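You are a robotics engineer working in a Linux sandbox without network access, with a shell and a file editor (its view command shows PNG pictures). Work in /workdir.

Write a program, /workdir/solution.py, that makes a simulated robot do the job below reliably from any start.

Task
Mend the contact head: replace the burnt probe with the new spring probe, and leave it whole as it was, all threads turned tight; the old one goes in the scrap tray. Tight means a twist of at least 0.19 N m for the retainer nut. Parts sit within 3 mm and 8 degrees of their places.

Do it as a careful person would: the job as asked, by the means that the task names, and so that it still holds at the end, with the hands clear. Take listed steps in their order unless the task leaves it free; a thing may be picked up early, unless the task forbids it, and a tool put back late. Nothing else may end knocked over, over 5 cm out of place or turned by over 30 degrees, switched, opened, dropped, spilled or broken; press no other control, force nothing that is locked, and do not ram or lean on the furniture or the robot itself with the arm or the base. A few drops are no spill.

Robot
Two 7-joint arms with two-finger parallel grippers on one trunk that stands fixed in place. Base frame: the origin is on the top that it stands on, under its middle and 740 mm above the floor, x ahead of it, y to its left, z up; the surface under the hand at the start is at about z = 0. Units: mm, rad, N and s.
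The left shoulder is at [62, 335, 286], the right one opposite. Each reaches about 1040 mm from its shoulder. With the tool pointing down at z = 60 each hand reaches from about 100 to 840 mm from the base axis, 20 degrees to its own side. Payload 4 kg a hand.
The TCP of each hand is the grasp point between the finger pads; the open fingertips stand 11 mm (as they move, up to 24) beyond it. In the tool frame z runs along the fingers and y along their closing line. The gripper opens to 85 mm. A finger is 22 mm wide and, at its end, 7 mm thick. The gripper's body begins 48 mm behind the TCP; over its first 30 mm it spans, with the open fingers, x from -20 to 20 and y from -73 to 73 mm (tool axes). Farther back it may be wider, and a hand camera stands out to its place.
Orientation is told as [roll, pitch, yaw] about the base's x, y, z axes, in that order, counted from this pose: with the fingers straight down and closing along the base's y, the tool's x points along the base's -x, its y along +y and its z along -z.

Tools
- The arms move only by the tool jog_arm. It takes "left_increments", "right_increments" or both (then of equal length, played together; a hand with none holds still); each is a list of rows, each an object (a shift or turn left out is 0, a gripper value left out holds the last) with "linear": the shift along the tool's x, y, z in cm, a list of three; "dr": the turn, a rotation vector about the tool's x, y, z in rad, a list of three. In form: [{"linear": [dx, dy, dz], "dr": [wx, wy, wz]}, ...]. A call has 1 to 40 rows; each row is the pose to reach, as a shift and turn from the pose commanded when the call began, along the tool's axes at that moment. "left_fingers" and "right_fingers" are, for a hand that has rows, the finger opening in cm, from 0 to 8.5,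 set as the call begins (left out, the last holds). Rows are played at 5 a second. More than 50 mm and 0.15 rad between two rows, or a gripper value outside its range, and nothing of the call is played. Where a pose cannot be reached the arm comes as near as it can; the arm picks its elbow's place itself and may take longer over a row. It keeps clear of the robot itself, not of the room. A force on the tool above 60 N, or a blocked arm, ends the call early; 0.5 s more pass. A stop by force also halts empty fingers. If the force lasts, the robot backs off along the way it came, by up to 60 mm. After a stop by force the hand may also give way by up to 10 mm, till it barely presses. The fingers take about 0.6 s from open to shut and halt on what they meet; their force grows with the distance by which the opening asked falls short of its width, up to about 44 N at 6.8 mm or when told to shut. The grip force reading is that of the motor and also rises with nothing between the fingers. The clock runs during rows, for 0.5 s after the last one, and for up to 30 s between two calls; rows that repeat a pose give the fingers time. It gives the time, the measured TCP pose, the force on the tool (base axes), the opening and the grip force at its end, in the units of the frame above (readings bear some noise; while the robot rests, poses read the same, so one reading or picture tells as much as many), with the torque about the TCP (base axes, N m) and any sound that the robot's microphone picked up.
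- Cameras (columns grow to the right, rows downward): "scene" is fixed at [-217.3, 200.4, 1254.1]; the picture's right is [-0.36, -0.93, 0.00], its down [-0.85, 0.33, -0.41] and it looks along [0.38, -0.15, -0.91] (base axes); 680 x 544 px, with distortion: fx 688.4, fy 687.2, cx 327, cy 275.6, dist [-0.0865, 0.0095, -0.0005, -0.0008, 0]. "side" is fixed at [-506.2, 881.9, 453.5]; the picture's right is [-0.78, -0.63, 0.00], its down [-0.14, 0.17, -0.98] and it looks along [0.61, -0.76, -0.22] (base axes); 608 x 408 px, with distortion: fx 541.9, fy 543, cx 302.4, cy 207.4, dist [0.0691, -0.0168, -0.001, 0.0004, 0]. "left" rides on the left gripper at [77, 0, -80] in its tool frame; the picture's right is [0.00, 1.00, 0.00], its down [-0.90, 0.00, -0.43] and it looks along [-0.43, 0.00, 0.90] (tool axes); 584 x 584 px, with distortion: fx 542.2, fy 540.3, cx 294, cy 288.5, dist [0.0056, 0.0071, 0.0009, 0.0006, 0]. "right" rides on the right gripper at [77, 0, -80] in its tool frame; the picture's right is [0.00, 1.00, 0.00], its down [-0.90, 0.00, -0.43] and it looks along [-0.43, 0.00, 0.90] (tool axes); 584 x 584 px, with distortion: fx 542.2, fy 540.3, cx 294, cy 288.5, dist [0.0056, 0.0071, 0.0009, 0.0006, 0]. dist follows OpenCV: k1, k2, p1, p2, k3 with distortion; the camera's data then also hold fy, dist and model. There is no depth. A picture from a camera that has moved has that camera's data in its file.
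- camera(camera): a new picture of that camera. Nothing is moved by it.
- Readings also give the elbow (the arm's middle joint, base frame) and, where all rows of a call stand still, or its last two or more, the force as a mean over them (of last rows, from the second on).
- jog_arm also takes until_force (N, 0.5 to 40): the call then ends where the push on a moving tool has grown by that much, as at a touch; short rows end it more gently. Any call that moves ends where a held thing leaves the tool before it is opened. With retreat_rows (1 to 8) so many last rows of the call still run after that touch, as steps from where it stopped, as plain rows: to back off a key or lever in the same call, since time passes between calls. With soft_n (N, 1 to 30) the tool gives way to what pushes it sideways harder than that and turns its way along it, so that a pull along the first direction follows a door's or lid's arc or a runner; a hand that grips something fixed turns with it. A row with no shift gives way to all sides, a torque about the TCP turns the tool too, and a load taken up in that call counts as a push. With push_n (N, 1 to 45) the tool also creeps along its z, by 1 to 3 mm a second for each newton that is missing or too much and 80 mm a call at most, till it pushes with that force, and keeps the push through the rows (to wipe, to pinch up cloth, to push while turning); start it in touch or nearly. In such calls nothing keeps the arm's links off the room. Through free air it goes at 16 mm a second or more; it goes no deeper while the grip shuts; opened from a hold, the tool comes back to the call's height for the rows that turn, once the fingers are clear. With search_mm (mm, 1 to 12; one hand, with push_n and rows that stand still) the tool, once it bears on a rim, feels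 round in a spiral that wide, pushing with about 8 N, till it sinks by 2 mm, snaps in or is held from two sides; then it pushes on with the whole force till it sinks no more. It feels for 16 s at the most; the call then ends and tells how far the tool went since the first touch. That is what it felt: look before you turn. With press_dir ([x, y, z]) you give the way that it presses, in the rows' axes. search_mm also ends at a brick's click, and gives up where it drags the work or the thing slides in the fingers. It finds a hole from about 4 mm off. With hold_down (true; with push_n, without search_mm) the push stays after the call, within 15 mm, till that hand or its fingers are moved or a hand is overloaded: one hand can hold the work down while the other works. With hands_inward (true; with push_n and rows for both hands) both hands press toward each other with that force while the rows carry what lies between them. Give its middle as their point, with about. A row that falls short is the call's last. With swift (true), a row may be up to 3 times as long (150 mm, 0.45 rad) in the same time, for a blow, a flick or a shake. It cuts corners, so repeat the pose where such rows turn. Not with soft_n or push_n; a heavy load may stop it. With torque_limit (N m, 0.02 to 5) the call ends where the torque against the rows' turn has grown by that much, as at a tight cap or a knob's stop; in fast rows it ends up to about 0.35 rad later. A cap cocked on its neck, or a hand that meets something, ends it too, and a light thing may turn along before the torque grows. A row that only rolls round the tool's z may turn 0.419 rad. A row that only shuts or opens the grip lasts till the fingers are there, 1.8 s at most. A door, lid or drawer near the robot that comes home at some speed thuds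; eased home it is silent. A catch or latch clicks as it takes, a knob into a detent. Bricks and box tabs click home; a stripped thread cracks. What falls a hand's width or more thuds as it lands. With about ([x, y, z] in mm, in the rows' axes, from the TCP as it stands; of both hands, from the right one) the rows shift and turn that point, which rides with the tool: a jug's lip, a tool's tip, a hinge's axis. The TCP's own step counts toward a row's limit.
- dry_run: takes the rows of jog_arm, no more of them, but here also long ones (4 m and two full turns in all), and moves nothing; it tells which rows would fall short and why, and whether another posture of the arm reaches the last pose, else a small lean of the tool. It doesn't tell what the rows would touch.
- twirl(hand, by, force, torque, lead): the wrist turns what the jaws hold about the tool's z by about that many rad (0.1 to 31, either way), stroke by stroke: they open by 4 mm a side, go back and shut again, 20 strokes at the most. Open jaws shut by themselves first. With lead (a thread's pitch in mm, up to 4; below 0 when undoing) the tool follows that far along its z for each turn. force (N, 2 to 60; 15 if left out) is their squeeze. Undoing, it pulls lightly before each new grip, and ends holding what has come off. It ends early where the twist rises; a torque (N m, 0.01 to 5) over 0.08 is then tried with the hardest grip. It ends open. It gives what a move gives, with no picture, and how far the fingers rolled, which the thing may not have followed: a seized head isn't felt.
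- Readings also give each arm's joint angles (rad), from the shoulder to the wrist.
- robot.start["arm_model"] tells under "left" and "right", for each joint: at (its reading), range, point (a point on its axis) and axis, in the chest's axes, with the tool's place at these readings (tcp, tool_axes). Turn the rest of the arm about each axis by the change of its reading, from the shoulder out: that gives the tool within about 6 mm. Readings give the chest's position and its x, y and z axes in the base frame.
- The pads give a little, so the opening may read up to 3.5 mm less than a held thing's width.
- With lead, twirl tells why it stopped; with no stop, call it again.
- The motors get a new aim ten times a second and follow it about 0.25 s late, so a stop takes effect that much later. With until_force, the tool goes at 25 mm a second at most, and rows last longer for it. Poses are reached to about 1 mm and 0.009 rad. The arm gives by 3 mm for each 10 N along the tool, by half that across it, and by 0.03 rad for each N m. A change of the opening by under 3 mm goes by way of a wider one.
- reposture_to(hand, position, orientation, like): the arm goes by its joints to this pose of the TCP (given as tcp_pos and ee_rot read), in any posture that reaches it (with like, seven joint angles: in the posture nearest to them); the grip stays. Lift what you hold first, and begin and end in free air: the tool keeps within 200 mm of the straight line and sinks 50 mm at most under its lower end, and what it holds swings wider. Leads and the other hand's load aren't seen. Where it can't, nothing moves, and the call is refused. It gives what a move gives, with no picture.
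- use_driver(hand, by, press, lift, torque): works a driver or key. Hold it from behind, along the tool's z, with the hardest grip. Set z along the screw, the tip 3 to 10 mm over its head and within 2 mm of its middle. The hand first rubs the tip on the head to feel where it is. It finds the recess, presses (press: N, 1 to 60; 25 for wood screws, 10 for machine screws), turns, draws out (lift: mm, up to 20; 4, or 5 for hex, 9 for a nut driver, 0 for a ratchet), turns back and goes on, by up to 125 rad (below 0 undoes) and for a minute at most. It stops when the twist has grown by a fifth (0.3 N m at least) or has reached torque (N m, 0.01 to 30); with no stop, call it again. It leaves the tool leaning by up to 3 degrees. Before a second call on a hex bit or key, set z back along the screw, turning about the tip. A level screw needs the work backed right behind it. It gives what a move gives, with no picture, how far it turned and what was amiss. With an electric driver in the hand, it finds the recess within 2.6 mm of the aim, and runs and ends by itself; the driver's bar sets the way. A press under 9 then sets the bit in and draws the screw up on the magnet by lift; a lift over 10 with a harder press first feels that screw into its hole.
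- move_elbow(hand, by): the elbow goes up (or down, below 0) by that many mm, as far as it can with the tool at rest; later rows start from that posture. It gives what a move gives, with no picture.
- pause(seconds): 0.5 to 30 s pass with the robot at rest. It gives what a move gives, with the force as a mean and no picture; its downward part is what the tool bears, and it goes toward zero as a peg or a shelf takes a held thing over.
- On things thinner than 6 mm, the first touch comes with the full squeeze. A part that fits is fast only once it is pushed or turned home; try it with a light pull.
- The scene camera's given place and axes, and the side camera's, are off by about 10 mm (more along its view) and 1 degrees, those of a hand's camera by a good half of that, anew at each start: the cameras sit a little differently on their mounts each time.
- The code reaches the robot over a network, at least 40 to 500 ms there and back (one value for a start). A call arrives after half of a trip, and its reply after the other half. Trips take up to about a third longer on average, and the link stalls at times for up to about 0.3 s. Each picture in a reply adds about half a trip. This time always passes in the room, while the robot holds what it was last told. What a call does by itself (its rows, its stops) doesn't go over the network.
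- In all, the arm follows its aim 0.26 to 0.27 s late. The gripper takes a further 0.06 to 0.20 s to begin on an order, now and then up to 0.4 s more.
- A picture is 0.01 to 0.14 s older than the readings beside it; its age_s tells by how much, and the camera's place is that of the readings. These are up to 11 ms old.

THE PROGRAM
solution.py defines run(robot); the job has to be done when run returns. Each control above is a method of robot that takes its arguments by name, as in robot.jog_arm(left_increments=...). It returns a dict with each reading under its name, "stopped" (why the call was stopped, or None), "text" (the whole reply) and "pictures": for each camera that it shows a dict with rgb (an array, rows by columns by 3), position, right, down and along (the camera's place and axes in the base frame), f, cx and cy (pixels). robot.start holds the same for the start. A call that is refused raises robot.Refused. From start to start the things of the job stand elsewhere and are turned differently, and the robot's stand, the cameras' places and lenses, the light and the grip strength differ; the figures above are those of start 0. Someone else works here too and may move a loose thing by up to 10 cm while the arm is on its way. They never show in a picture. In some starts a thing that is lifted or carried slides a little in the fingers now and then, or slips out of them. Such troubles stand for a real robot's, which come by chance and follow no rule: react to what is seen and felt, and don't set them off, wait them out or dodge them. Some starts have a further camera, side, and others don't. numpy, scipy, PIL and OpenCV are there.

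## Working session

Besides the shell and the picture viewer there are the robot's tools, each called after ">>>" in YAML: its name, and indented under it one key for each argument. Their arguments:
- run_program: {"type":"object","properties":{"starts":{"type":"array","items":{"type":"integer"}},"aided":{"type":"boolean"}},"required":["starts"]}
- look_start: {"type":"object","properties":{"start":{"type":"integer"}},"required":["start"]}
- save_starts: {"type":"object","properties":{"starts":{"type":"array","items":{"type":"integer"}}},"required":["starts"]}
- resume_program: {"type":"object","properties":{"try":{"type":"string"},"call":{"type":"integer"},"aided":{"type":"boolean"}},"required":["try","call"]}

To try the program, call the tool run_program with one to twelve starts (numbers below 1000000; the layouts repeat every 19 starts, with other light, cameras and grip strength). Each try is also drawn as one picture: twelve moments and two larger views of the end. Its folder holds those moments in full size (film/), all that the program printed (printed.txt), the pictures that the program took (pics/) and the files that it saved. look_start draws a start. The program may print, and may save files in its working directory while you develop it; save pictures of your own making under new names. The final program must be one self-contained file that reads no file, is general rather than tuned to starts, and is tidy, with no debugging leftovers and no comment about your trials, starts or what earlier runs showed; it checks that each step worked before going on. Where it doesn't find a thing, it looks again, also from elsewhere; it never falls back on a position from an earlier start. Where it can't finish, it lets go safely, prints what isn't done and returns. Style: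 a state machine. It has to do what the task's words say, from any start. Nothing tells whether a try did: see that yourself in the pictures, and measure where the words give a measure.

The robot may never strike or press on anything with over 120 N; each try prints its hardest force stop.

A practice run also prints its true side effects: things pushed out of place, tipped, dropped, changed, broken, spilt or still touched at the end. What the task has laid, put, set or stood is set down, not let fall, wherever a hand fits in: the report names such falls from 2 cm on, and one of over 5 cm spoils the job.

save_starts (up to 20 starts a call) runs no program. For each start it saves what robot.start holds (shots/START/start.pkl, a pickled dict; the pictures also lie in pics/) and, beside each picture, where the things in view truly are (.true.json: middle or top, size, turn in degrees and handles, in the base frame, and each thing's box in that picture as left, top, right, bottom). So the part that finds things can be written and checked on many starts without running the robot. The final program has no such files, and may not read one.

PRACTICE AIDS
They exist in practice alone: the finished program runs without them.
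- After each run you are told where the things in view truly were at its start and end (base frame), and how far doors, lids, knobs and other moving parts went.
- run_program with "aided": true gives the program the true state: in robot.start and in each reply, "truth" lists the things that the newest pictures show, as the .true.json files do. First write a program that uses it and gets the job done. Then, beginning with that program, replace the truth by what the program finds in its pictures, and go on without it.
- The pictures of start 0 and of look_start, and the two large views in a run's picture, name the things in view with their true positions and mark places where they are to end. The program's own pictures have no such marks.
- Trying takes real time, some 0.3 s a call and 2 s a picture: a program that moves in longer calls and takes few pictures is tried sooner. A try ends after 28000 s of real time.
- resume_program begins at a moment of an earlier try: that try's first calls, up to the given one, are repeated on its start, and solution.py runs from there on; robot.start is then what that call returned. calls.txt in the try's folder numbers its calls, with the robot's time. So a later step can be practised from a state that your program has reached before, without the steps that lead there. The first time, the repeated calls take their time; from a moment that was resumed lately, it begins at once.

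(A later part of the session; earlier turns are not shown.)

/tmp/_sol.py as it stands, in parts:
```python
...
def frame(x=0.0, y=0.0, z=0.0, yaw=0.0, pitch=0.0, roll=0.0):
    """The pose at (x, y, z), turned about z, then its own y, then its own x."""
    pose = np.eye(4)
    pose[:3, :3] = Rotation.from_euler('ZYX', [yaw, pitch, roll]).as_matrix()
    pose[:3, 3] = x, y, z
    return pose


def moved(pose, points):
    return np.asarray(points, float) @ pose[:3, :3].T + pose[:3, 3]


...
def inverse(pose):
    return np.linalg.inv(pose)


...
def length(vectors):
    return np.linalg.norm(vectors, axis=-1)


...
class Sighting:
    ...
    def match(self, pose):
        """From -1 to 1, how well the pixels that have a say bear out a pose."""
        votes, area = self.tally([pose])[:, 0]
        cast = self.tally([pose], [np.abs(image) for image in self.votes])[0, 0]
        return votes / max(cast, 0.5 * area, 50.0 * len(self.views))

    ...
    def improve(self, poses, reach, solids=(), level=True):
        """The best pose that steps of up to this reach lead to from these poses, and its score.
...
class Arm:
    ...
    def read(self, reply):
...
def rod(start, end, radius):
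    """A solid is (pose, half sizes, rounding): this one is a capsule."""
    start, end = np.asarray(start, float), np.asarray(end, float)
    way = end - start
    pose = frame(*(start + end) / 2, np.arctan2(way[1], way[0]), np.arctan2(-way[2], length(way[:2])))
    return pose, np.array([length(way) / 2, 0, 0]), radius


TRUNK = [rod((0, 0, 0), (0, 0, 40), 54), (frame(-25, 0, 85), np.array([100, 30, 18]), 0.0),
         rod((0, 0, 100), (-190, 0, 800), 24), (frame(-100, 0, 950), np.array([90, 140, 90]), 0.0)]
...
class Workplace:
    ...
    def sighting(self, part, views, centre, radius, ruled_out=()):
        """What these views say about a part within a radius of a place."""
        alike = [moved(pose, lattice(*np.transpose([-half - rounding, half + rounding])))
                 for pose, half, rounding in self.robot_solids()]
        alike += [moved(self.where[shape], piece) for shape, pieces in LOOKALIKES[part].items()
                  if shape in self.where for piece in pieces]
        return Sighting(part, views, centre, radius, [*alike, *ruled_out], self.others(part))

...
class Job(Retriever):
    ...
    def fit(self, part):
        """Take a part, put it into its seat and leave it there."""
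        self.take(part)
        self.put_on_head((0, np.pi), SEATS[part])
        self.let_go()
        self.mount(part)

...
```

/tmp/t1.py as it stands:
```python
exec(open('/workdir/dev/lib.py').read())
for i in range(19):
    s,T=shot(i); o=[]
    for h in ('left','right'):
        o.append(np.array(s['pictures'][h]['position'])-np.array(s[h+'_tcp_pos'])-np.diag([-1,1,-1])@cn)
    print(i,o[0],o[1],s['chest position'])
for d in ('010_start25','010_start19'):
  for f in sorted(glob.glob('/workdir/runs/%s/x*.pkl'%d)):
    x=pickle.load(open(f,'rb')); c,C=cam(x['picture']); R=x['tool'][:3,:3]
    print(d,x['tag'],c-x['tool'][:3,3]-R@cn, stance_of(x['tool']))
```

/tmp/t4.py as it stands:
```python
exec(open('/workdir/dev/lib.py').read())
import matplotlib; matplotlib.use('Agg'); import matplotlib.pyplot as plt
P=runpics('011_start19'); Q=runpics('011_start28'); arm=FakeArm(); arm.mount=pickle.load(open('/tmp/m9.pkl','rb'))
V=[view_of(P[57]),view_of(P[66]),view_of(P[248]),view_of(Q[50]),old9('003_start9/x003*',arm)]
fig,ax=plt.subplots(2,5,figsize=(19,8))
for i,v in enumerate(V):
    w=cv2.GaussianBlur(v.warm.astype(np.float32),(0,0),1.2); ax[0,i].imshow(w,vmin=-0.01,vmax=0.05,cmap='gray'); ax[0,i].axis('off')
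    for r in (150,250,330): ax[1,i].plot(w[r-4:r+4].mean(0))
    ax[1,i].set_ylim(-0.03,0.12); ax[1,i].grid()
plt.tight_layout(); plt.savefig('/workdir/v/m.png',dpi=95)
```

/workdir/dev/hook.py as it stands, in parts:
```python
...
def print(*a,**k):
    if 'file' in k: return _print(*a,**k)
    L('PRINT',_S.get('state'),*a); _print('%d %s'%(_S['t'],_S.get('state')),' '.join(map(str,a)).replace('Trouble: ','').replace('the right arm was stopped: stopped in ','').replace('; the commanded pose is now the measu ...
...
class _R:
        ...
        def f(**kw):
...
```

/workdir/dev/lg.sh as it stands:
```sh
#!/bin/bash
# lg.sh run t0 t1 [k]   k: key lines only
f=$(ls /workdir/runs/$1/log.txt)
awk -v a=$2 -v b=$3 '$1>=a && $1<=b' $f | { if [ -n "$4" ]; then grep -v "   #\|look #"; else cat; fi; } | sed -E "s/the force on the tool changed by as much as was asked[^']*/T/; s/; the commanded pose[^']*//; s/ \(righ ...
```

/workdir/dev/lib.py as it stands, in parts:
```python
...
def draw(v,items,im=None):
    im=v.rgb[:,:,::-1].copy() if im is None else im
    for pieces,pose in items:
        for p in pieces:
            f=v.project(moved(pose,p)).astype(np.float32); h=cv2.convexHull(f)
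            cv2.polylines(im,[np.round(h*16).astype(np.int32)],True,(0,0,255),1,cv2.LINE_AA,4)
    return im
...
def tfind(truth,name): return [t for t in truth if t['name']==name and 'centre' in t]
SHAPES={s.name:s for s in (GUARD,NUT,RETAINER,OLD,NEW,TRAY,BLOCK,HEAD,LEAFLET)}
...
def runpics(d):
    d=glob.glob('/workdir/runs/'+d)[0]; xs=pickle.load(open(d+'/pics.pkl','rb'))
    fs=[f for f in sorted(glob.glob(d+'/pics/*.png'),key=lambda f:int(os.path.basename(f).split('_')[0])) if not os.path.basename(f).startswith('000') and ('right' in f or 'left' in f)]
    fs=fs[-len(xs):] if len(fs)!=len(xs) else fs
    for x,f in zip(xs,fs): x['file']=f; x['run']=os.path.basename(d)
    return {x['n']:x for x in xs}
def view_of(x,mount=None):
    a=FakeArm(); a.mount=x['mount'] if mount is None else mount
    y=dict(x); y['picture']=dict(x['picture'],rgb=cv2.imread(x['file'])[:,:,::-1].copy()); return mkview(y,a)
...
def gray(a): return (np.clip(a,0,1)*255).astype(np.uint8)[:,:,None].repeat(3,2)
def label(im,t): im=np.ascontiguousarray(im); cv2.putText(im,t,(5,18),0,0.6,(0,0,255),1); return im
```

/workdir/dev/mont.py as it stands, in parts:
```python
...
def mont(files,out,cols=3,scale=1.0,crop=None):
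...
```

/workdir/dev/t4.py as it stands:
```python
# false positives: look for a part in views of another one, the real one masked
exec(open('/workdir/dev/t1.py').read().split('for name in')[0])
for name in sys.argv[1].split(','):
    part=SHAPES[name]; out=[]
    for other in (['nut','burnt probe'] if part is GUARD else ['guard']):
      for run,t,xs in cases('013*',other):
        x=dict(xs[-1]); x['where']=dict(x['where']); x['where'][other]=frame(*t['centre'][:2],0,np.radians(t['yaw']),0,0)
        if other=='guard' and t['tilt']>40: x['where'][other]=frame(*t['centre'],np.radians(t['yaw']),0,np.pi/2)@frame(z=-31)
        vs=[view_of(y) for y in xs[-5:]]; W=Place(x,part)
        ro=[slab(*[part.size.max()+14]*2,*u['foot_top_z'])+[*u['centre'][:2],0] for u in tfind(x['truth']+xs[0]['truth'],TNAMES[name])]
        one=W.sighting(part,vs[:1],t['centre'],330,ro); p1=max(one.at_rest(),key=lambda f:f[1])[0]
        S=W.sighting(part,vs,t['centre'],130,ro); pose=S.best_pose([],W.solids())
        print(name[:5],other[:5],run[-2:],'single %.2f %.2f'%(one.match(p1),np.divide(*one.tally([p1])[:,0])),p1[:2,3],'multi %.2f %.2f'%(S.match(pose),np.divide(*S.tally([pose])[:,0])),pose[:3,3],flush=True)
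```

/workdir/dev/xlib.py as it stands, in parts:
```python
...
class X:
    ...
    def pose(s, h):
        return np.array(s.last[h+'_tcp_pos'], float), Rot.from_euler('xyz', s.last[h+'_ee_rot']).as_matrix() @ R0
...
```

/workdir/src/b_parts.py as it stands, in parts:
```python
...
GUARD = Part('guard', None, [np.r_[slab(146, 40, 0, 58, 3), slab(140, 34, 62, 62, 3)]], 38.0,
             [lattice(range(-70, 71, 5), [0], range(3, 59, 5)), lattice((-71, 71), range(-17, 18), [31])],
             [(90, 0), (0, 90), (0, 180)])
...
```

View /workdir/v/m.png

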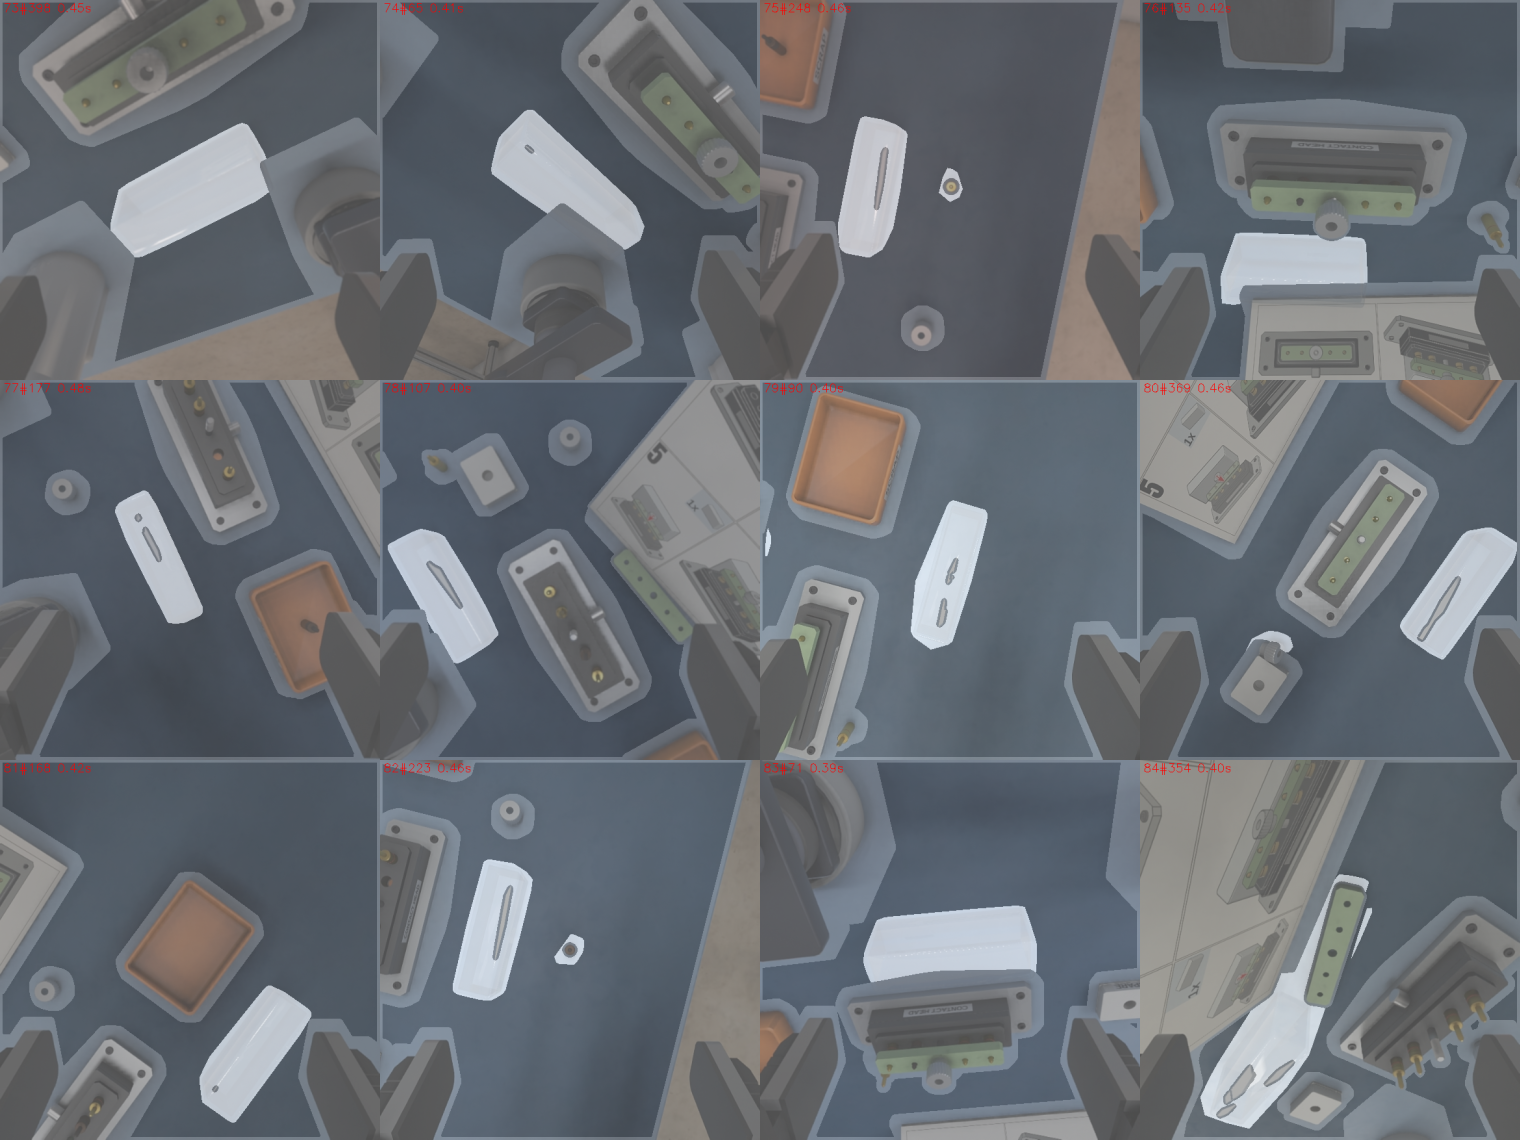

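```bash
cd /workdir; cat > dev/t10.py <<'EOF'
# close-up confirm of the guard
exec(open('/workdir/dev/lib.py').read())
np.set_printoptions(precision=1,suppress=True,linewidth=200)
class Place(Workplace):
    def __init__(s,x):
        s.where={SHAPES[k]:p for k,p in x['where'].items() if k in SHAPES}
    def robot_solids(s): return TRUNK+[rod((62,y,0),(62,y,286),54) for y in (-335,335)]
ims=[]
for run in sorted(glob.glob('/workdir/runs/'+sys.argv[1])):
    P=runpics(os.path.basename(run))
    for x in P.values():
        if x['state'] not in ('remove_guard','fit_guard') or 'guard' not in x['where']: continue
        t=tfind(x['truth'] or [],'probe guard'); v=view_of(x); W=Place(x); pose=W.where[GUARD]
        S=W.sighting(GUARD,[v],pose[:3,3],130); fit=S.improve(pose[None],6)[0]
        out=[]
        for d in (25,-25):
            p=pose@frame(d); f=S.improve(p[None],6)[0]; out.append('%.2f %.0f'%(S.match(f),length(f[:2,3]-p[:2,3])))
        print(run[-2:],x['n'],'match %.2f'%S.match(fit),'fit-pose',moved(inverse(pose),fit[:3,3])[:2],'true-pose',t and moved(inverse(pose),t[0]['centre'])[:2],t and t[0]['tilt'],out)
        ims.append(label(draw(v,[(GUARD.pieces,fit)],(gray(S.votes[0]/2+0.5)*0.3+v.rgb[:,:,::-1]*0.7).astype(np.uint8)),run[-2:]+'#%d'%x['n']))
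mont.mont(ims[:24],'/workdir/v/m.png',6,0.42)
EOF
python3 dev/t10.py '015*'
```

```text
73 64 match 1.00 fit-pose [0.1 0. ] true-pose [ 0.1 -0.4] 0 ['1.00 25', '1.00 25']
73 372 match 1.00 fit-pose [0.1 0.4] true-pose [ 0.1 -0.4] 0 ['1.00 25', '1.00 23']
73 418 match 1.00 fit-pose [-0.7  0.1] true-pose [-0.9 -0.3] 0 ['1.00 25', '1.00 26']
74 330 match 1.00 fit-pose [-1.9  0.2] true-pose [ 1.1 -0.6] 0 ['1.00 26', '1.00 23']
75 58 match 1.00 fit-pose [-0.3 -0.1] true-pose [-0.6 -0.1] 0 ['1.00 23', '1.00 25']
75 403 match 1.00 fit-pose [-0.7  1.1] true-pose [-0.6 -0.1] 0 ['1.00 26', '1.00 25']
76 57 match 0.97 fit-pose [ 0.2 -0.2] true-pose [ 0.4 -0. ] 0 ['0.97 25', '0.97 25']
76 463 match 1.00 fit-pose [ 0.6 -0.4] true-pose [ 0.4 -0. ] 0 ['1.00 24', '1.00 25']
77 57 match 1.00 fit-pose [ 0.6 -0.2] true-pose [0.  0.4] 0 ['1.00 25', '0.99 23']
78 58 match 1.00 fit-pose [0.5 0.6] true-pose [0.  0.5] 0 ['1.00 25', '1.00 25']
78 356 match 1.00 fit-pose [-1.3 -0.2] true-pose [0.  0.5] 0 ['1.00 27', '1.00 24']
79 415 match 1.00 fit-pose [ 2.6 -0.7] true-pose [ 2.1 -0.8] 0 ['1.00 23', '1.00 27']
80 51 match 1.00 fit-pose [-0.4  0. ] true-pose [-0.3  0.3] 0 ['1.00 25', '1.00 25']
80 504 match 1.00 fit-pose [-0.4  0.4] true-pose [-0.3  0.3] 0 ['1.00 26', '1.00 25']
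81 57 match 1.00 fit-pose [-2.5  0.7] true-pose [-0.6 -0.1] 0 ['1.00 25', '1.00 25']
81 390 match 1.00 fit-pose [-0.  -0.4] true-pose [-0.6 -0.1] 0 ['1.00 25', '1.00 25']
82 53 match 1.00 fit-pose [0.5 0.5] true-pose [0.1 0.2] 0 ['1.00 25', '1.00 24']
82 412 match 0.38 fit-pose [ -1.8 -34.3] true-pose [ 37.8 -60. ] 0 ['0.60 42', '0.29 33']
83 320 match 1.00 fit-pose [-2.9  0.9] true-pose [ 0.1 -0.2] 0 ['1.00 26', '1.00 24']
84 68 match 1.00 fit-pose [-1.4  1.2] true-pose [-0.5  0.5] 0 ['1.00 26', '1.00 25']
84 442 match 1.00 fit-pose [0.2 1. ] true-pose [-0.5  0.5] 0 ['1.00 25', '0.99 19']
```

View /workdir/v/m.png

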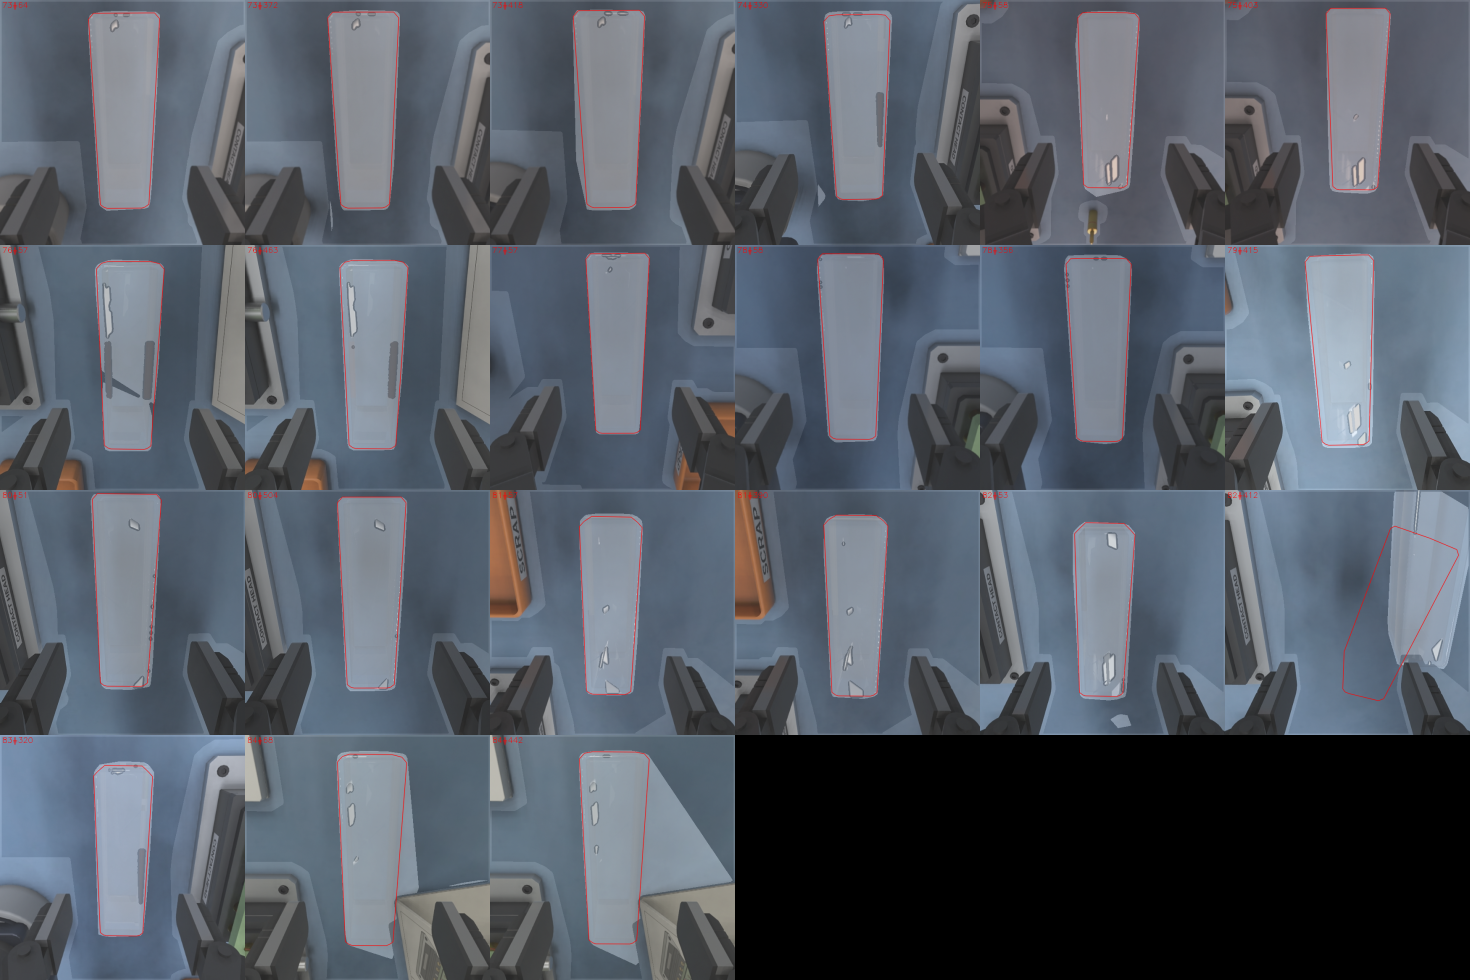

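```bash
cd /workdir; python3 dev/t4.py guard 2>&1 | tail -30; dev/lg.sh 015_start80 440 600
```

```text
guard nut 57 single 0.00 0.00 [ 253.4 -260.2] multi 0.00 0.00 [289.8  31.1   0. ]
guard nut 58 single 0.00 0.00 [505.9 157.7] multi 0.00 0.00 [464.6 132.7  93.8]
guard nut 59 single 0.00 0.00 [459.7  -5.5] multi 0.00 0.00 [ 455.4 -221.     0. ]
guard nut 60 single 0.00 0.00 [574.6 -88.4] multi 0.00 0.00 [853.6  40.3  81.5]
guard nut 61 single 0.00 0.00 [ 580.4 -201.5] multi 0.01 0.00 [574.3 185.7  95. ]
guard nut 62 single 0.00 0.00 [  44.1 -405.9] multi -0.03 -0.01 [-80.1  -2.9 118.6]
guard nut 63 single 0.06 0.03 [479.9  64. ] multi 0.00 0.00 [579.  184.4   0. ]
guard nut 64 single 0.00 0.00 [ 300.7 -207.1] multi 0.09 0.04 [ 281.9 -647.1    0. ]
guard nut 65 single 0.00 0.00 [454.3 117. ] multi 0.00 0.00 [310.2 186.2  -0. ]
guard nut 67 single 0.00 0.00 [510.5  35.5] multi 0.00 0.00 [409.2  32.3   0. ]
guard burnt 59 single 0.06 0.03 [ 309.4 -239.6] multi 0.02 0.01 [377.1 -80.  131.4]
guard burnt 60 single 0.23 0.12 [767.3  -7.1] multi 0.00 0.00 [ 670.8 -121.     0. ]
guard burnt 61 single 0.06 0.03 [780.4  15. ] multi -0.00 -0.00 [817.9  21.9   5.3]
guard burnt 62 single 0.00 0.00 [ 420.8 -346.1] multi 0.00 0.00 [ 384.7 -280.4   20. ]
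guard burnt 63 single 0.06 0.03 [696.3  33.8] multi -0.01 -0.01 [566.6 173.9  47.5]
guard burnt 64 single 0.15 0.07 [242.  -90.1] multi -0.02 -0.01 [ 269.  -135.3   81.3]
 440.4 #131 {n: 11, fingers: 3.4} [437.6, -48.2, 111.2] [ 0.47 -0. ] w 34.3 q [ 0.61 -0.03 -0.19] 
 441.6 look #133 [437.7 -48.3 111.3 0.47 -0. ]
 441.6 confirm new probe ok ([442.3, -46.5, 23.0], -6, 0) share 0.57 TRUE ([442.0, -47.0, 23.0], -100.0, 0, [0.0, 46.0])
 443.5 #134 {n: 3} [439.3, -47.3, 111.0] [ 0.47 -0. ] w 34.3 q [ 0.61 -0.03 -0.19] 
 446.0 #136 {n: 3} [442.4, -46.5, 111.0] [ 0.47 -0. ] w 34.3 q [ 0.61 -0.03 -0.19] 
 451.3 #138 {n: 17, uf: 6} [444.1, -45.4, 41.1] [ 0.47 -0. ] w 34.3 q [ 0.74 -0.03 -0.19] 
 453.8 #140 {n: 3} [442.4, -46.7, 41.5] [ 0.47 -0. ] w 34.3 q [ 0.74 -0.03 -0.19] 
 456.4 #142 {n: 1, fingers: 0.0} [442.4, -46.7, 41.3] [ 0.47 -0. ] w 11.8 q [ 0.74 -0.03 -0.19] 
 459.7 #144 {n: 7, uf: 20} [442.7, -47.8, 58.3] [ 0.47 -0. ] IN[0.1 0.3 0. ] tilt 0 w 11.8 q [ 0.7 -0.03 -0.19] 
 461.3 #145 {n: 4} [442.5, -47.8, 71.9] [ 0.47 -0. ] IN[-0.6 -0.1 -0.4] tilt 0 w 11.8 q [ 0.68 -0.03 -0.19] 
 464.3 #146 {n: 11} [595.2, -11.2, 138.7] [ 0. -0.] IN[-0.2 -0.2 -0.6] tilt 0 w 11.8 q [ 0.89 0.1 -0.49] 
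 466.1 #147 {n: 5} [595.5, -11.3, 130.2] [ 0. -0.] IN[-0.5 -0.3 -0.1] tilt 0 w 11.8 q [ 0.9 0.1 -0.49] 
 468.6 #149 {n: 3} [595.8, -9.9, 129.4] [ 0. -0.] IN[0.2 0.1 0.1] tilt 0 w 11.8 q [ 0.9 0.1 -0.49] 
 478.5 #151 {n: 40, uf: 5} [596.6, -9.8, 73.3] [0. 0.] IN[-0.7 0.2 0. ] tilt 0 w 11.8 F [0.9, -0.9, 5.1] q [ 0.96 0.09 -0.48] 
 480.0 #152 {n: 4, uf: 5} [596.6, -9.8, 73.3] [0. 0.] IN[-0.7 0.2 -0. ] tilt 0 w 11.8 F [-1.8, -0.5, 7.2] q [ 0.96 0.09 -0.48] 
 480.0 PRINT fit_new_probe Trouble: the new probe does not go into its place.
 480.0 STATE recover (share 0.57)
 485.1 #154 {n: 16, uf: 20} [596.1, -10.1, 119.0] [ 0. -0.] IN[-0.1 -0.1 -0.3] tilt 0 w 11.8 q [ 0.91 0.09 -0.49] 
 486.7 #155 {n: 4} [596.4, -10.1, 133.1] [ 0. -0.] IN[-0.4 -0.1 -0.2] tilt 0 w 11.8 q [ 0.9 0.09 -0.49] 
 492.6 #156 {n: 9} [604.3, 79.0, 85.5] [ 0.78 -0. ] IN[-0.2 -0.2 0.2] tilt 0 w 11.8 q [ 1.11 -0.06 0.12] 
 495.3 #157 {n: 10, uf: 4} [603.8, 79.1, 47.7] [ 0.78 -0. ] IN[ 0.1 0.2 -0.6] tilt 0 w 11.8 q [ 1.15 -0.06 0.12] 
 497.4 #158 {n: 27, uf: 3} [604.5, 79.6, 41.1] [ 0.78 -0. ] IN[-0.1 -0.7 -0.2] tilt 0 w 11.8 q [ 1.16 -0.06 0.12] [stopped in row 7: T]
 500.0 #160 {n: 1, fingers: 3.4} [604.5, 79.6, 41.0] [ 0.78 -0. ] w 34.4 q [ 1.16 -0.06 0.12] 
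 503.3 #162 {n: 7} [605.4, 80.1, 111.9] [ 0.78 -0. ] w 34.4 q [ 1.1 -0.06 0.12] 
 505.0 #163 {n: 5} [606.2, 80.3, 221.7] [ 0.78 -0. ] w 34.4 q [ 1.1 -0.06 0.13] 
 507.2 #164 {n: 6, fingers: 8.5} [584.6, 62.4, 343.2] [0.64 0.44] w 84.9 q [ 0.53 -0.07 -0.02] 
 508.4 look #166 [584.7 62.5 343. 0.65 0.44]
 508.4 match new probe 1 ([603.9, 79.3, 23.0], 172, 0) 0.87
 513.8 #167 {n: 18, fingers: 8.5} [617.5, 21.0, 166.6] [-1.31 -0.15] w 84.9 q [ 0.94 0.23 -1.68] 
 515.0 look #169 [617.5 21.1 166.6 -1.31 -0.15]
 518.8 #170 {n: 13, fingers: 8.5} [626.7, 78.4, 176.0] [-0.01 0.1 ] w 84.9 q [ 1.03 0.12 -0.63] 
 520.0 look #172 [626.8 78.3 176.4 -0.01 0.1 ]
 523.9 #173 {n: 13, fingers: 8.5} [611.1, 101.3, 176.0] [1.29 0.1 ] w 84.9 q [ 1.04 -0.15 0.62] 
 525.0 look #175 [611.2 101.3 176.2 1.29 0.1 ]
 528.9 #176 {n: 13, fingers: 8.5} [552.6, 112.1, 166.4] [ 2.6 -0.15] w 84.9 q [ 0.97 -0.26 1.67] 
 530.1 look #178 [552.6 112.1 166.4 2.59 -0.15]
 530.1 match new probe 5 ([604.4, 79.7, 23.0], -129, 0) 0.33
 530.1 LOCATE new probe ok ([604.4, 79.7, 23.0], -129, 0) TRUE ([604.0, 80.0, 23.0], -83.0, 0, [0.0, 46.0])
 530.1 STATE fit_new_probe (share 0.33)
 547.4 #179 {n: 18, fingers: 3.4} [604.0, 79.2, 112.1] [ 0.63 -0. ] w 34.7 q [ 1.09 0. -0.01] 
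 548.6 look #181 [604. 79.3 112.1 0.63 -0. ]
 548.6 confirm new probe ok ([604.4, 79.5, 23.0], -131, 0) share 0.63 TRUE ([604.0, 80.0, 23.0], -83.0, 0, [0.0, 46.0])
 550.6 #182 {n: 3} [603.9, 79.3, 112.1] [ 0.63 -0. ] w 34.7 q [ 1.09 0. -0.01] 
 555.9 #184 {n: 17, uf: 6} [602.8, 78.9, 41.6] [ 0.63 -0. ] w 33.9 q [ 1.15 0. -0.01] 
 558.5 #186 {n: 3} [604.3, 79.8, 40.8] [ 0.63 -0. ] w 33.9 q [ 1.16 0. -0.01] 
 561.3 #188 {n: 1, fingers: 0.0} [604.3, 79.8, 40.9] [ 0.63 -0. ] w 12.1 q [ 1.16 0. -0.01] 
 564.6 #190 {n: 7, uf: 20} [605.0, 79.6, 57.5] [ 0.63 -0. ] IN[ 0.4 -0.3 -0.4] tilt 0 w 12.1 q [ 1.14 0. -0.01] 
 566.1 #191 {n: 4} [605.0, 79.6, 71.6] [ 0.63 -0. ] IN[-0.2 0.4 -0.3] tilt 0 w 12.1 q [ 1.13 -0. -0.01] 
 568.5 #192 {n: 7} [597.6, -9.4, 139.4] [ 0. -0.] IN[-0.5 0.6 -0.5] tilt 0 w 12.1 q [ 0.9 0.12 -0.48] 
 570.2 #193 {n: 5} [597.2, -9.8, 128.7] [-0. -0.] IN[-0. 0.2 -0.2] tilt 0 w 12.1 q [ 0.91 0.12 -0.48] 
 572.7 #195 {n: 3} [595.7, -9.7, 129.5] [-0. -0.] IN[ 0.4 0.3 -0.4] tilt 0 w 12.1 q [ 0.9 0.12 -0.48] 
 582.7 #197 {n: 40, uf: 5} [596.4, -9.8, 72.9] [0. 0.] IN[-0.3 0.2 -0. ] tilt 0 w 12.1 F [-1.1, -0.5, 4.1] q [ 0.96 0.11 -0.47] 
 584.2 #198 {n: 4, uf: 5} [596.7, -9.8, 72.9] [ 0. -0.] IN[-0.5 0.2 0. ] tilt 0 w 12.1 F [-2.6, -1.9, 8.2] q [ 0.96 0.11 -0.47] 
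 584.2 PRINT fit_new_probe Trouble: the new probe does not go into its place.
 584.2 STATE recover (share 0.63)
 589.3 #200 {n: 16, uf: 20} [596.2, -10.7, 119.4] [ 0. -0.] IN[-0. 0.3 0.5] tilt 0 w 12.1 q [ 0.91 0.11 -0.48] 
 590.8 #201 {n: 4} [596.2, -10.7, 133.4] [ 0. -0.] IN[-0.1 0.3 -0.5] tilt 0 w 12.1 q [ 0.9 0.11 -0.48] 
 596.9 #202 {n: 9} [604.4, 79.4, 85.6] [ 0.78 -0. ] IN[-0.4 0. -0.3] tilt 0 w 12.1 q [ 1.11 -0.04 0.12] 
 599.6 #203 {n: 10, uf: 4} [604.9, 79.7, 47.0] [ 0.78 -0. ] IN[ 0.4 -0.1 0.1] tilt 0 w 12.1 q [ 1.16 -0.04 0.12] 
```

```bash
cd /workdir; grep -h "confirm" runs/01[45]*/log.txt | awk '{n=$3; if(n=="new"||n=="burnt")r=$5; else r=$4; for(i=1;i<=NF;i++) if($i=="share") s=$(i+1); print n,r,s}' | sort | awk '{k=$1" "$2; a[k]=a[k]" "$3} END{for(k in a) print k":"a[k]}'; grep -h "LOCATE" -B1 runs/01[45]*/log.txt | grep match | awk '{print $3,$NF}' | sort | awk '{a[$1]=a[$1]" "$2} END{for(k in a) print k":"a[k]}'; dev/lg.sh 015_start80 760 835 | cut -c1-200
```

```text
burnt RAISED: 0.00
retainer ok: 0.96 0.96 0.96 0.96 0.97 0.97 0.97 0.97 0.99 1.00 1.00 1.00 1.00 1.00 1.00 1.00 1.00 1.00 1.00 1.00 1.00 1.00 1.00 1.00 1.00 1.00 1.00 1.00 1.00 1.00 1.00 1.00 1.00 1.00
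guard ok: 0.29 0.42 0.58 0.81 0.81 0.89 0.92 0.92 0.93 0.95 0.96 0.96 0.97 0.98 0.98 0.98 0.99 0.99 0.99 1.00 1.00 1.00 1.00 1.00 1.00 1.00 1.00
guard RAISED: -0.49 0.08
burnt ok: 0.60 0.69 0.70 0.79 0.79 0.79 0.81 0.81 0.81 0.82 0.83 0.83 0.84 0.84 0.84 0.84 0.84 0.85 0.86 0.86 0.86 0.86 0.86 0.86 0.87 0.88 0.88 0.90 0.92 0.96 0.97 0.97 1.00 1.00
nut ok: 0.96 0.98 0.98 0.98 0.98 0.98 0.98 0.98 0.98 0.98 0.98 0.98 0.98 0.98 1.00 1.00 1.00 1.00 1.00 1.00 1.00 1.00 1.00 1.00 1.00 1.00 1.00 1.00 1.00 1.00 1.00 1.00
new ok: 0.57 0.60 0.62 0.62 0.63 0.63 0.63 0.63 0.63 0.63 0.64 0.64 0.65 0.66 0.67 0.68 0.69 0.69 0.70 0.70 0.70 0.71
guard: 0.39 0.39 0.4 0.41 0.43 0.44 0.45 0.45 0.53 0.61 0.62 0.7 0.71 0.76 0.77 0.78 0.78 0.82 0.85 0.86 0.89 0.89 0.89 0.9 0.9 0.9 0.9 0.9 0.9 0.91 0.92 0.92 0.92 0.93 0.93 0.94 0.94 0.94 0.99 1.0
nut: 0.77 0.78 0.79 0.79 0.83 0.83 0.83 0.84 0.86 0.86 0.86 0.87 0.87 0.89
new: 0.27 0.32 0.33 0.33 0.34 0.38 0.43 0.46 0.52 0.54 0.56 0.56 0.57 0.59 0.59 0.59 0.59 0.6 0.73 0.87 0.91
retainer: 0.97 0.97 0.98 0.98 0.98 0.98 0.98 0.99 0.99 0.99 0.99 0.99 0.99 0.99
burnt: 0.0 0.0 0.0 0.16 0.18 0.18 0.19 0.19 0.19 0.19 0.2 0.2 0.2 0.2 0.2 0.2 0.2 0.2 0.21 0.21 0.21 0.22 0.22 0.51 0.6 0.74 0.76 0.78 0.81 0.94
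 771.3 #290 {n: 21, fingers: 4.6} [387.3, -152.9, 95.9] [0.01 0. ] w 46.5 q [ 0.46 0.09 -0.41] 
 772.5 look #292 [ 387.3 -152.9 96.1 0.01 0. ]
 772.5 confirm retainer ok ([387.2, -152.7, 5.0], -180, 0) share 0.96 TRUE ([387.0, -153.0, 5.0], 0.0, 0, [0.0, 10.0])
 774.4 #293 {n: 3} [388.0, -152.3, 95.8] [0.01 0. ] w 46.5 q [ 0.47 0.09 -0.41] 
 776.9 #295 {n: 3} [387.3, -152.9, 95.9] [0.01 0. ] w 46.5 q [ 0.46 0.09 -0.41] 
 782.2 #297 {n: 17, uf: 6} [387.4, -152.9, 25.8] [0. 0.] w 46.5 q [ 0.63 0.07 -0.39] 
 784.7 #299 {n: 1, fingers: 0.0} [387.4, -152.9, 25.9] [0. 0.] w 23.7 q [ 0.63 0.07 -0.39] 
 788.0 #301 {n: 7, uf: 20} [387.0, -152.5, 42.4] [0. 0.] IN[-0.8 -0.4 -0.5] tilt 0 w 23.7 q [ 0.59 0.07 -0.39] 
 789.6 #302 {n: 4} [386.9, -152.8, 56.6] [0. 0.] IN[-0.7 0.3 -0.3] tilt 0 w 23.7 q [ 0.56 0.08 -0.4 ] 
 793.8 #303 {n: 16} [569.2, -10.6, 125.4] [-0. 0.01] IN[-0.1 0.5 0.5] tilt 0 w 23.7 q [ 0.84 0.11 -0.5 ] 
 795.5 #304 {n: 5} [570.1, -11.2, 115.5] [-0. 0.01] IN[ 0. -0.1 -0.4] tilt 0 w 23.7 q [ 0.85 0.11 -0.5 ] 
 798.0 #306 {n: 3} [569.8, -10.5, 113.8] [-0. 0.01] IN[ 0.3 -0.4 -0.1] tilt 0 w 23.7 q [ 0.85 0.11 -0.5 ] 
 804.2 #308 {n: 24, uf: 5} [570.4, -9.8, 88.0] [-0. 0.] IN[-0.3 0.3 0.1] tilt 0 w 23.7 q [ 0.89 0.1 -0.5 ] [stopped in row 21: T]
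 806.5 #310 {n: 1, fingers: 4.6} [570.4, -9.8, 88.0] [-0. 0.] w 46.5 q [ 0.89 0.1 -0.5 ] 
 809.9 #312 {n: 7} [570.4, -9.7, 158.4] [-0. 0.] w 46.5 q [ 0.81 0.11 -0.51] 
 811.0 look #314 [570.2 -9.7 158.3 -0. 0. ]
 811.0 STATE fit_nut (share 1.00)
 814.1 #315 {n: 8, fingers: 4.6} [408.5, 81.2, 103.3] [0.65 0. ] w 46.5 q [ 0.74 -0.07 -0.25] 
 815.3 look #317 [408.6 81.1 103.3 0.65 0. ]
 815.3 confirm nut ok ([408.3, 78.9, 11.5], -99, 0) share 1.00 TRUE ([408.0, 79.0, 12.0], 61.0, 0, [0.0, 23.0])
 817.2 #318 {n: 3} [409.2, 80.7, 103.5] [0.65 0. ] w 46.5 q [ 0.74 -0.07 -0.25] 
 819.7 #320 {n: 3} [408.2, 78.3, 103.2] [0.65 0. ] w 46.5 q [ 0.74 -0.07 -0.25] 
 825.0 #322 {n: 17, uf: 6} [406.8, 77.8, 32.8] [0.65 0. ] w 46.5 q [ 0.84 -0.06 -0.26] 
 827.5 #324 {n: 3} [408.5, 78.8, 32.5] [0.65 0. ] w 46.5 q [ 0.85 -0.06 -0.26] 
 830.2 #326 {n: 1, fingers: 0.0} [408.5, 78.9, 32.6] [0.65 0. ] w 0.0 q [ 0.85 -0.06 -0.26] 
 831.4 PRINT fit_nut Trouble: the fingers did not close on the nut.
 831.4 STATE recover (share 1.00)
 833.9 #329 {n: 1, fingers: 0.8} [408.5, 78.9, 32.6] [0.65 0. ] w 7.9 q [ 0.85 -0.06 -0.26] 
```

```bash
cd /workdir; dev/lg.sh 015_start80 831 1000 k | head -14; echo; dev/lg.sh 015_start84 560 800 k | cut -c1-200; echo; dev/lg.sh 015_start79 135 175
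```

```text
 831.4 PRINT fit_nut Trouble: the fingers did not close on the nut.
 831.4 STATE recover (share 1.00)
 840.5 match nut 1 ([349.6, 49.7, 11.5], -167, 0) 0.81
 864.7 match nut 5 ([349.7, 49.8, 11.5], 66, 0) 0.79
 864.7 LOCATE nut ok ([349.7, 49.8, 11.5], 66, 0) TRUE ([350.0, 50.0, 12.0], 62.0, 0, [0.0, 23.0])
 864.7 STATE fit_nut (share 0.79)
 879.1 confirm nut ok ([349.9, 50.5, 11.5], 68, 0) share 1.00 TRUE ([350.0, 50.0, 12.0], 62.0, 0, [0.0, 23.0])
 899.8 DROP nut at [477.7 5.7 118.5]
 900.9 PRINT fit_nut Trouble: dropped on purpose.
 900.9 STATE recover (share 1.00)
 909.4 match nut 1 ([399.9, 1.6, 12.0], -67, 90) 0.79
 933.8 match nut 5 ([401.1, 1.3, 11.6], -71, 67) 0.83
 933.8 LOCATE nut ok ([401.1, 1.3, 11.6], 109, 67) TRUE ([402.0, 1.0, 12.0], 132.0, 69, [-5.0, 30.0])
 933.8 TUMBLE nut

 561.4 match burnt probe 1 ([249.4, 19.2, 6.0], -96, 90) 0.55
 584.5 match burnt probe 5 ([239.6, 39.8, 50.4], 180, 90) 0.16
 584.5 LOCATE burnt probe ok ([239.6, 39.8, 50.4], -90, 90) TRUE ([131.0, 225.0, 23.0], 117.0, 0, [0.0, 46.0])
 584.5 TUMBLE burnt probe
 584.5 pinches (6, array([[239.54, 55.94, 73.7 , 1.57, -0.03]]), np.float64(34.0))
 614.9 TUMBLED RAISED ([239.6, 39.8, 50.4], -90, 90)
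 614.9 PRINT recover Trouble: the fingers did not close on the burnt probe.
 614.9 STATE recover (share 0.16)
 623.5 match burnt probe 1 ([125.4, 239.0, 6.0], -70, 90) 0.21
 647.4 match burnt probe 5 ([131.7, 224.8, 23.0], 176, 0) 0.6
 647.4 LOCATE burnt probe ok ([131.7, 224.8, 23.0], 176, 0) TRUE ([131.0, 225.0, 23.0], 117.0, 0, [0.0, 46.0])
 647.4 STATE scrap_burnt_probe (share 0.60)
 663.6 spot scrap tray True [ 260.03 -170.13 0. 89.99] score 0.98 share 1.00 TRUE ([260.0, -170.0, 15.0], -90.0, 0, [0.0, 30.0])
 670.2 confirm burnt probe ok ([131.6, 225.4, 23.0], 168, 0) share 1.00 TRUE ([131.0, 225.0, 23.0], 117.0, 0, [0.0, 46.0])
 715.5 confirm burnt probe RAISED ([260.2, -169.8, 27.0], 135, 0) share 0.00 TRUE ([260.0, -169.0, 27.0], 16.0, 0, [4.0, 50.0])
 715.5 PRINT scrap_burnt_probe Trouble: the burnt probe is not where it should be.
 715.5 STATE recover (share 0.00)
 736.2 match burnt probe 1 ([260.0, -170.1, 23.0], -53, 0) 0.95
 761.2 match burnt probe 5 ([260.2, -169.7, 26.1], -93, 2) 0.94
 761.2 LOCATE burnt probe ok ([260.2, -169.7, 26.1], -65, 2) TRUE ([260.0, -169.0, 27.0], 16.0, 0, [4.0, 50.0])
 761.2 STATE scrap_burnt_probe (share 0.94)
 778.0 spot scrap tray True [ 260.23 -170.17 0. 89.98] score 0.98 share 1.00 TRUE ([260.0, -170.0, 15.0], -90.0, 0, [0.0, 30.0])
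 778.0 STATE fit_new_probe (share 1.00)
 784.6 confirm new probe ok ([58.8, 158.5, 23.0], 3, 0) share 0.70 TRUE ([59.0, 159.0, 23.0], -160.0, 0, [0.0, 46.0])

 140.1 #67 {n: 17, uf: 6} [570.2, -9.7, 103.0] [-0. 0.] w 62.1 q [ 0.89 0.37 -0.36] 
 143.1 #69 {n: 1, fingers: 0.0} [570.3, -9.9, 103.2] [-0. 0.] w 39.9 q [ 0.89 0.37 -0.36] 
 148.2 #71 {n: 16, uf: 20} [570.7, -9.4, 158.4] [-0. 0.] IN[-4.4 -0.5 6.6] tilt 4 w 39.9 q [ 0.83 0.41 -0.37] 
 149.7 #72 {n: 4} [570.5, -9.3, 172.7] [-0. 0.] IN[-4.2 -0.4 6.9] tilt 4 w 39.9 q [ 0.82 0.41 -0.37] 
 153.9 #73 {n: 11} [677.2, -136.0, 107.2] [-0.01 0. ] IN[-5. 0.2 6.4] tilt 4 w 39.9 q [ 0.99 0.37 -0.14] 
 156.6 #74 {n: 10, uf: 4} [678.3, -136.3, 71.3] [-0.01 0. ] IN[-5. -0.1 6.6] tilt 4 w 39.9 q [ 1.04 0.39 -0.12] 
 157.9 #75 {n: 27, uf: 3} [678.3, -136.3, 71.1] [-0.01 -0. ] IN[-4.9 -0.2 6.4] tilt 4 w 39.9 q [ 1.04 0.39 -0.12] [stopped in row 3: T]
 159.1 PRINT remove_guard Trouble: the guard did not come to rest where it should.
 159.1 STATE recover (share 0.72)
 162.4 #78 {n: 7, uf: 20} [678.9, -135.7, 86.6] [-0.01 0. ] IN[-4.7 -0.6 -4.5] tilt 4 w 39.9 q [ 1.02 0.39 -0.13] 
 163.9 #79 {n: 4} [679.3, -136.1, 100.9] [-0.01 0. ] IN[-5.1 0. -5.2] tilt 4 w 39.9 q [ 1. 0.39 -0.13] 
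 167.2 #80 {n: 5} [731.6, -135.0, 120.1] [-0. 0.] IN[-4.3 0.1 -5. ] tilt 4 w 39.9 q [ 1.17 0.38 -0.18] 
 169.9 #81 {n: 10, uf: 4} [732.7, -135.2, 82.4] [-0. 0.] IN[-4.4 -0.1 -4.7] tilt 4 w 39.9 q [ 1.19 0.38 -0.17] 
 172.7 #82 {n: 27, uf: 3} [731.9, -135.5, 70.7] [-0. -0.] IN[-4.5 -0.5 -4.4] tilt 3 w 39.9 q [ 1.2 0.37 -0.17] [stopped in row 11: T]
 175.0 #84 {n: 1, fingers: 6.2} [732.1, -136.0, 70.5] [-0. 0.] w 62.5 q [ 1.2 0.38 -0.17] 
```

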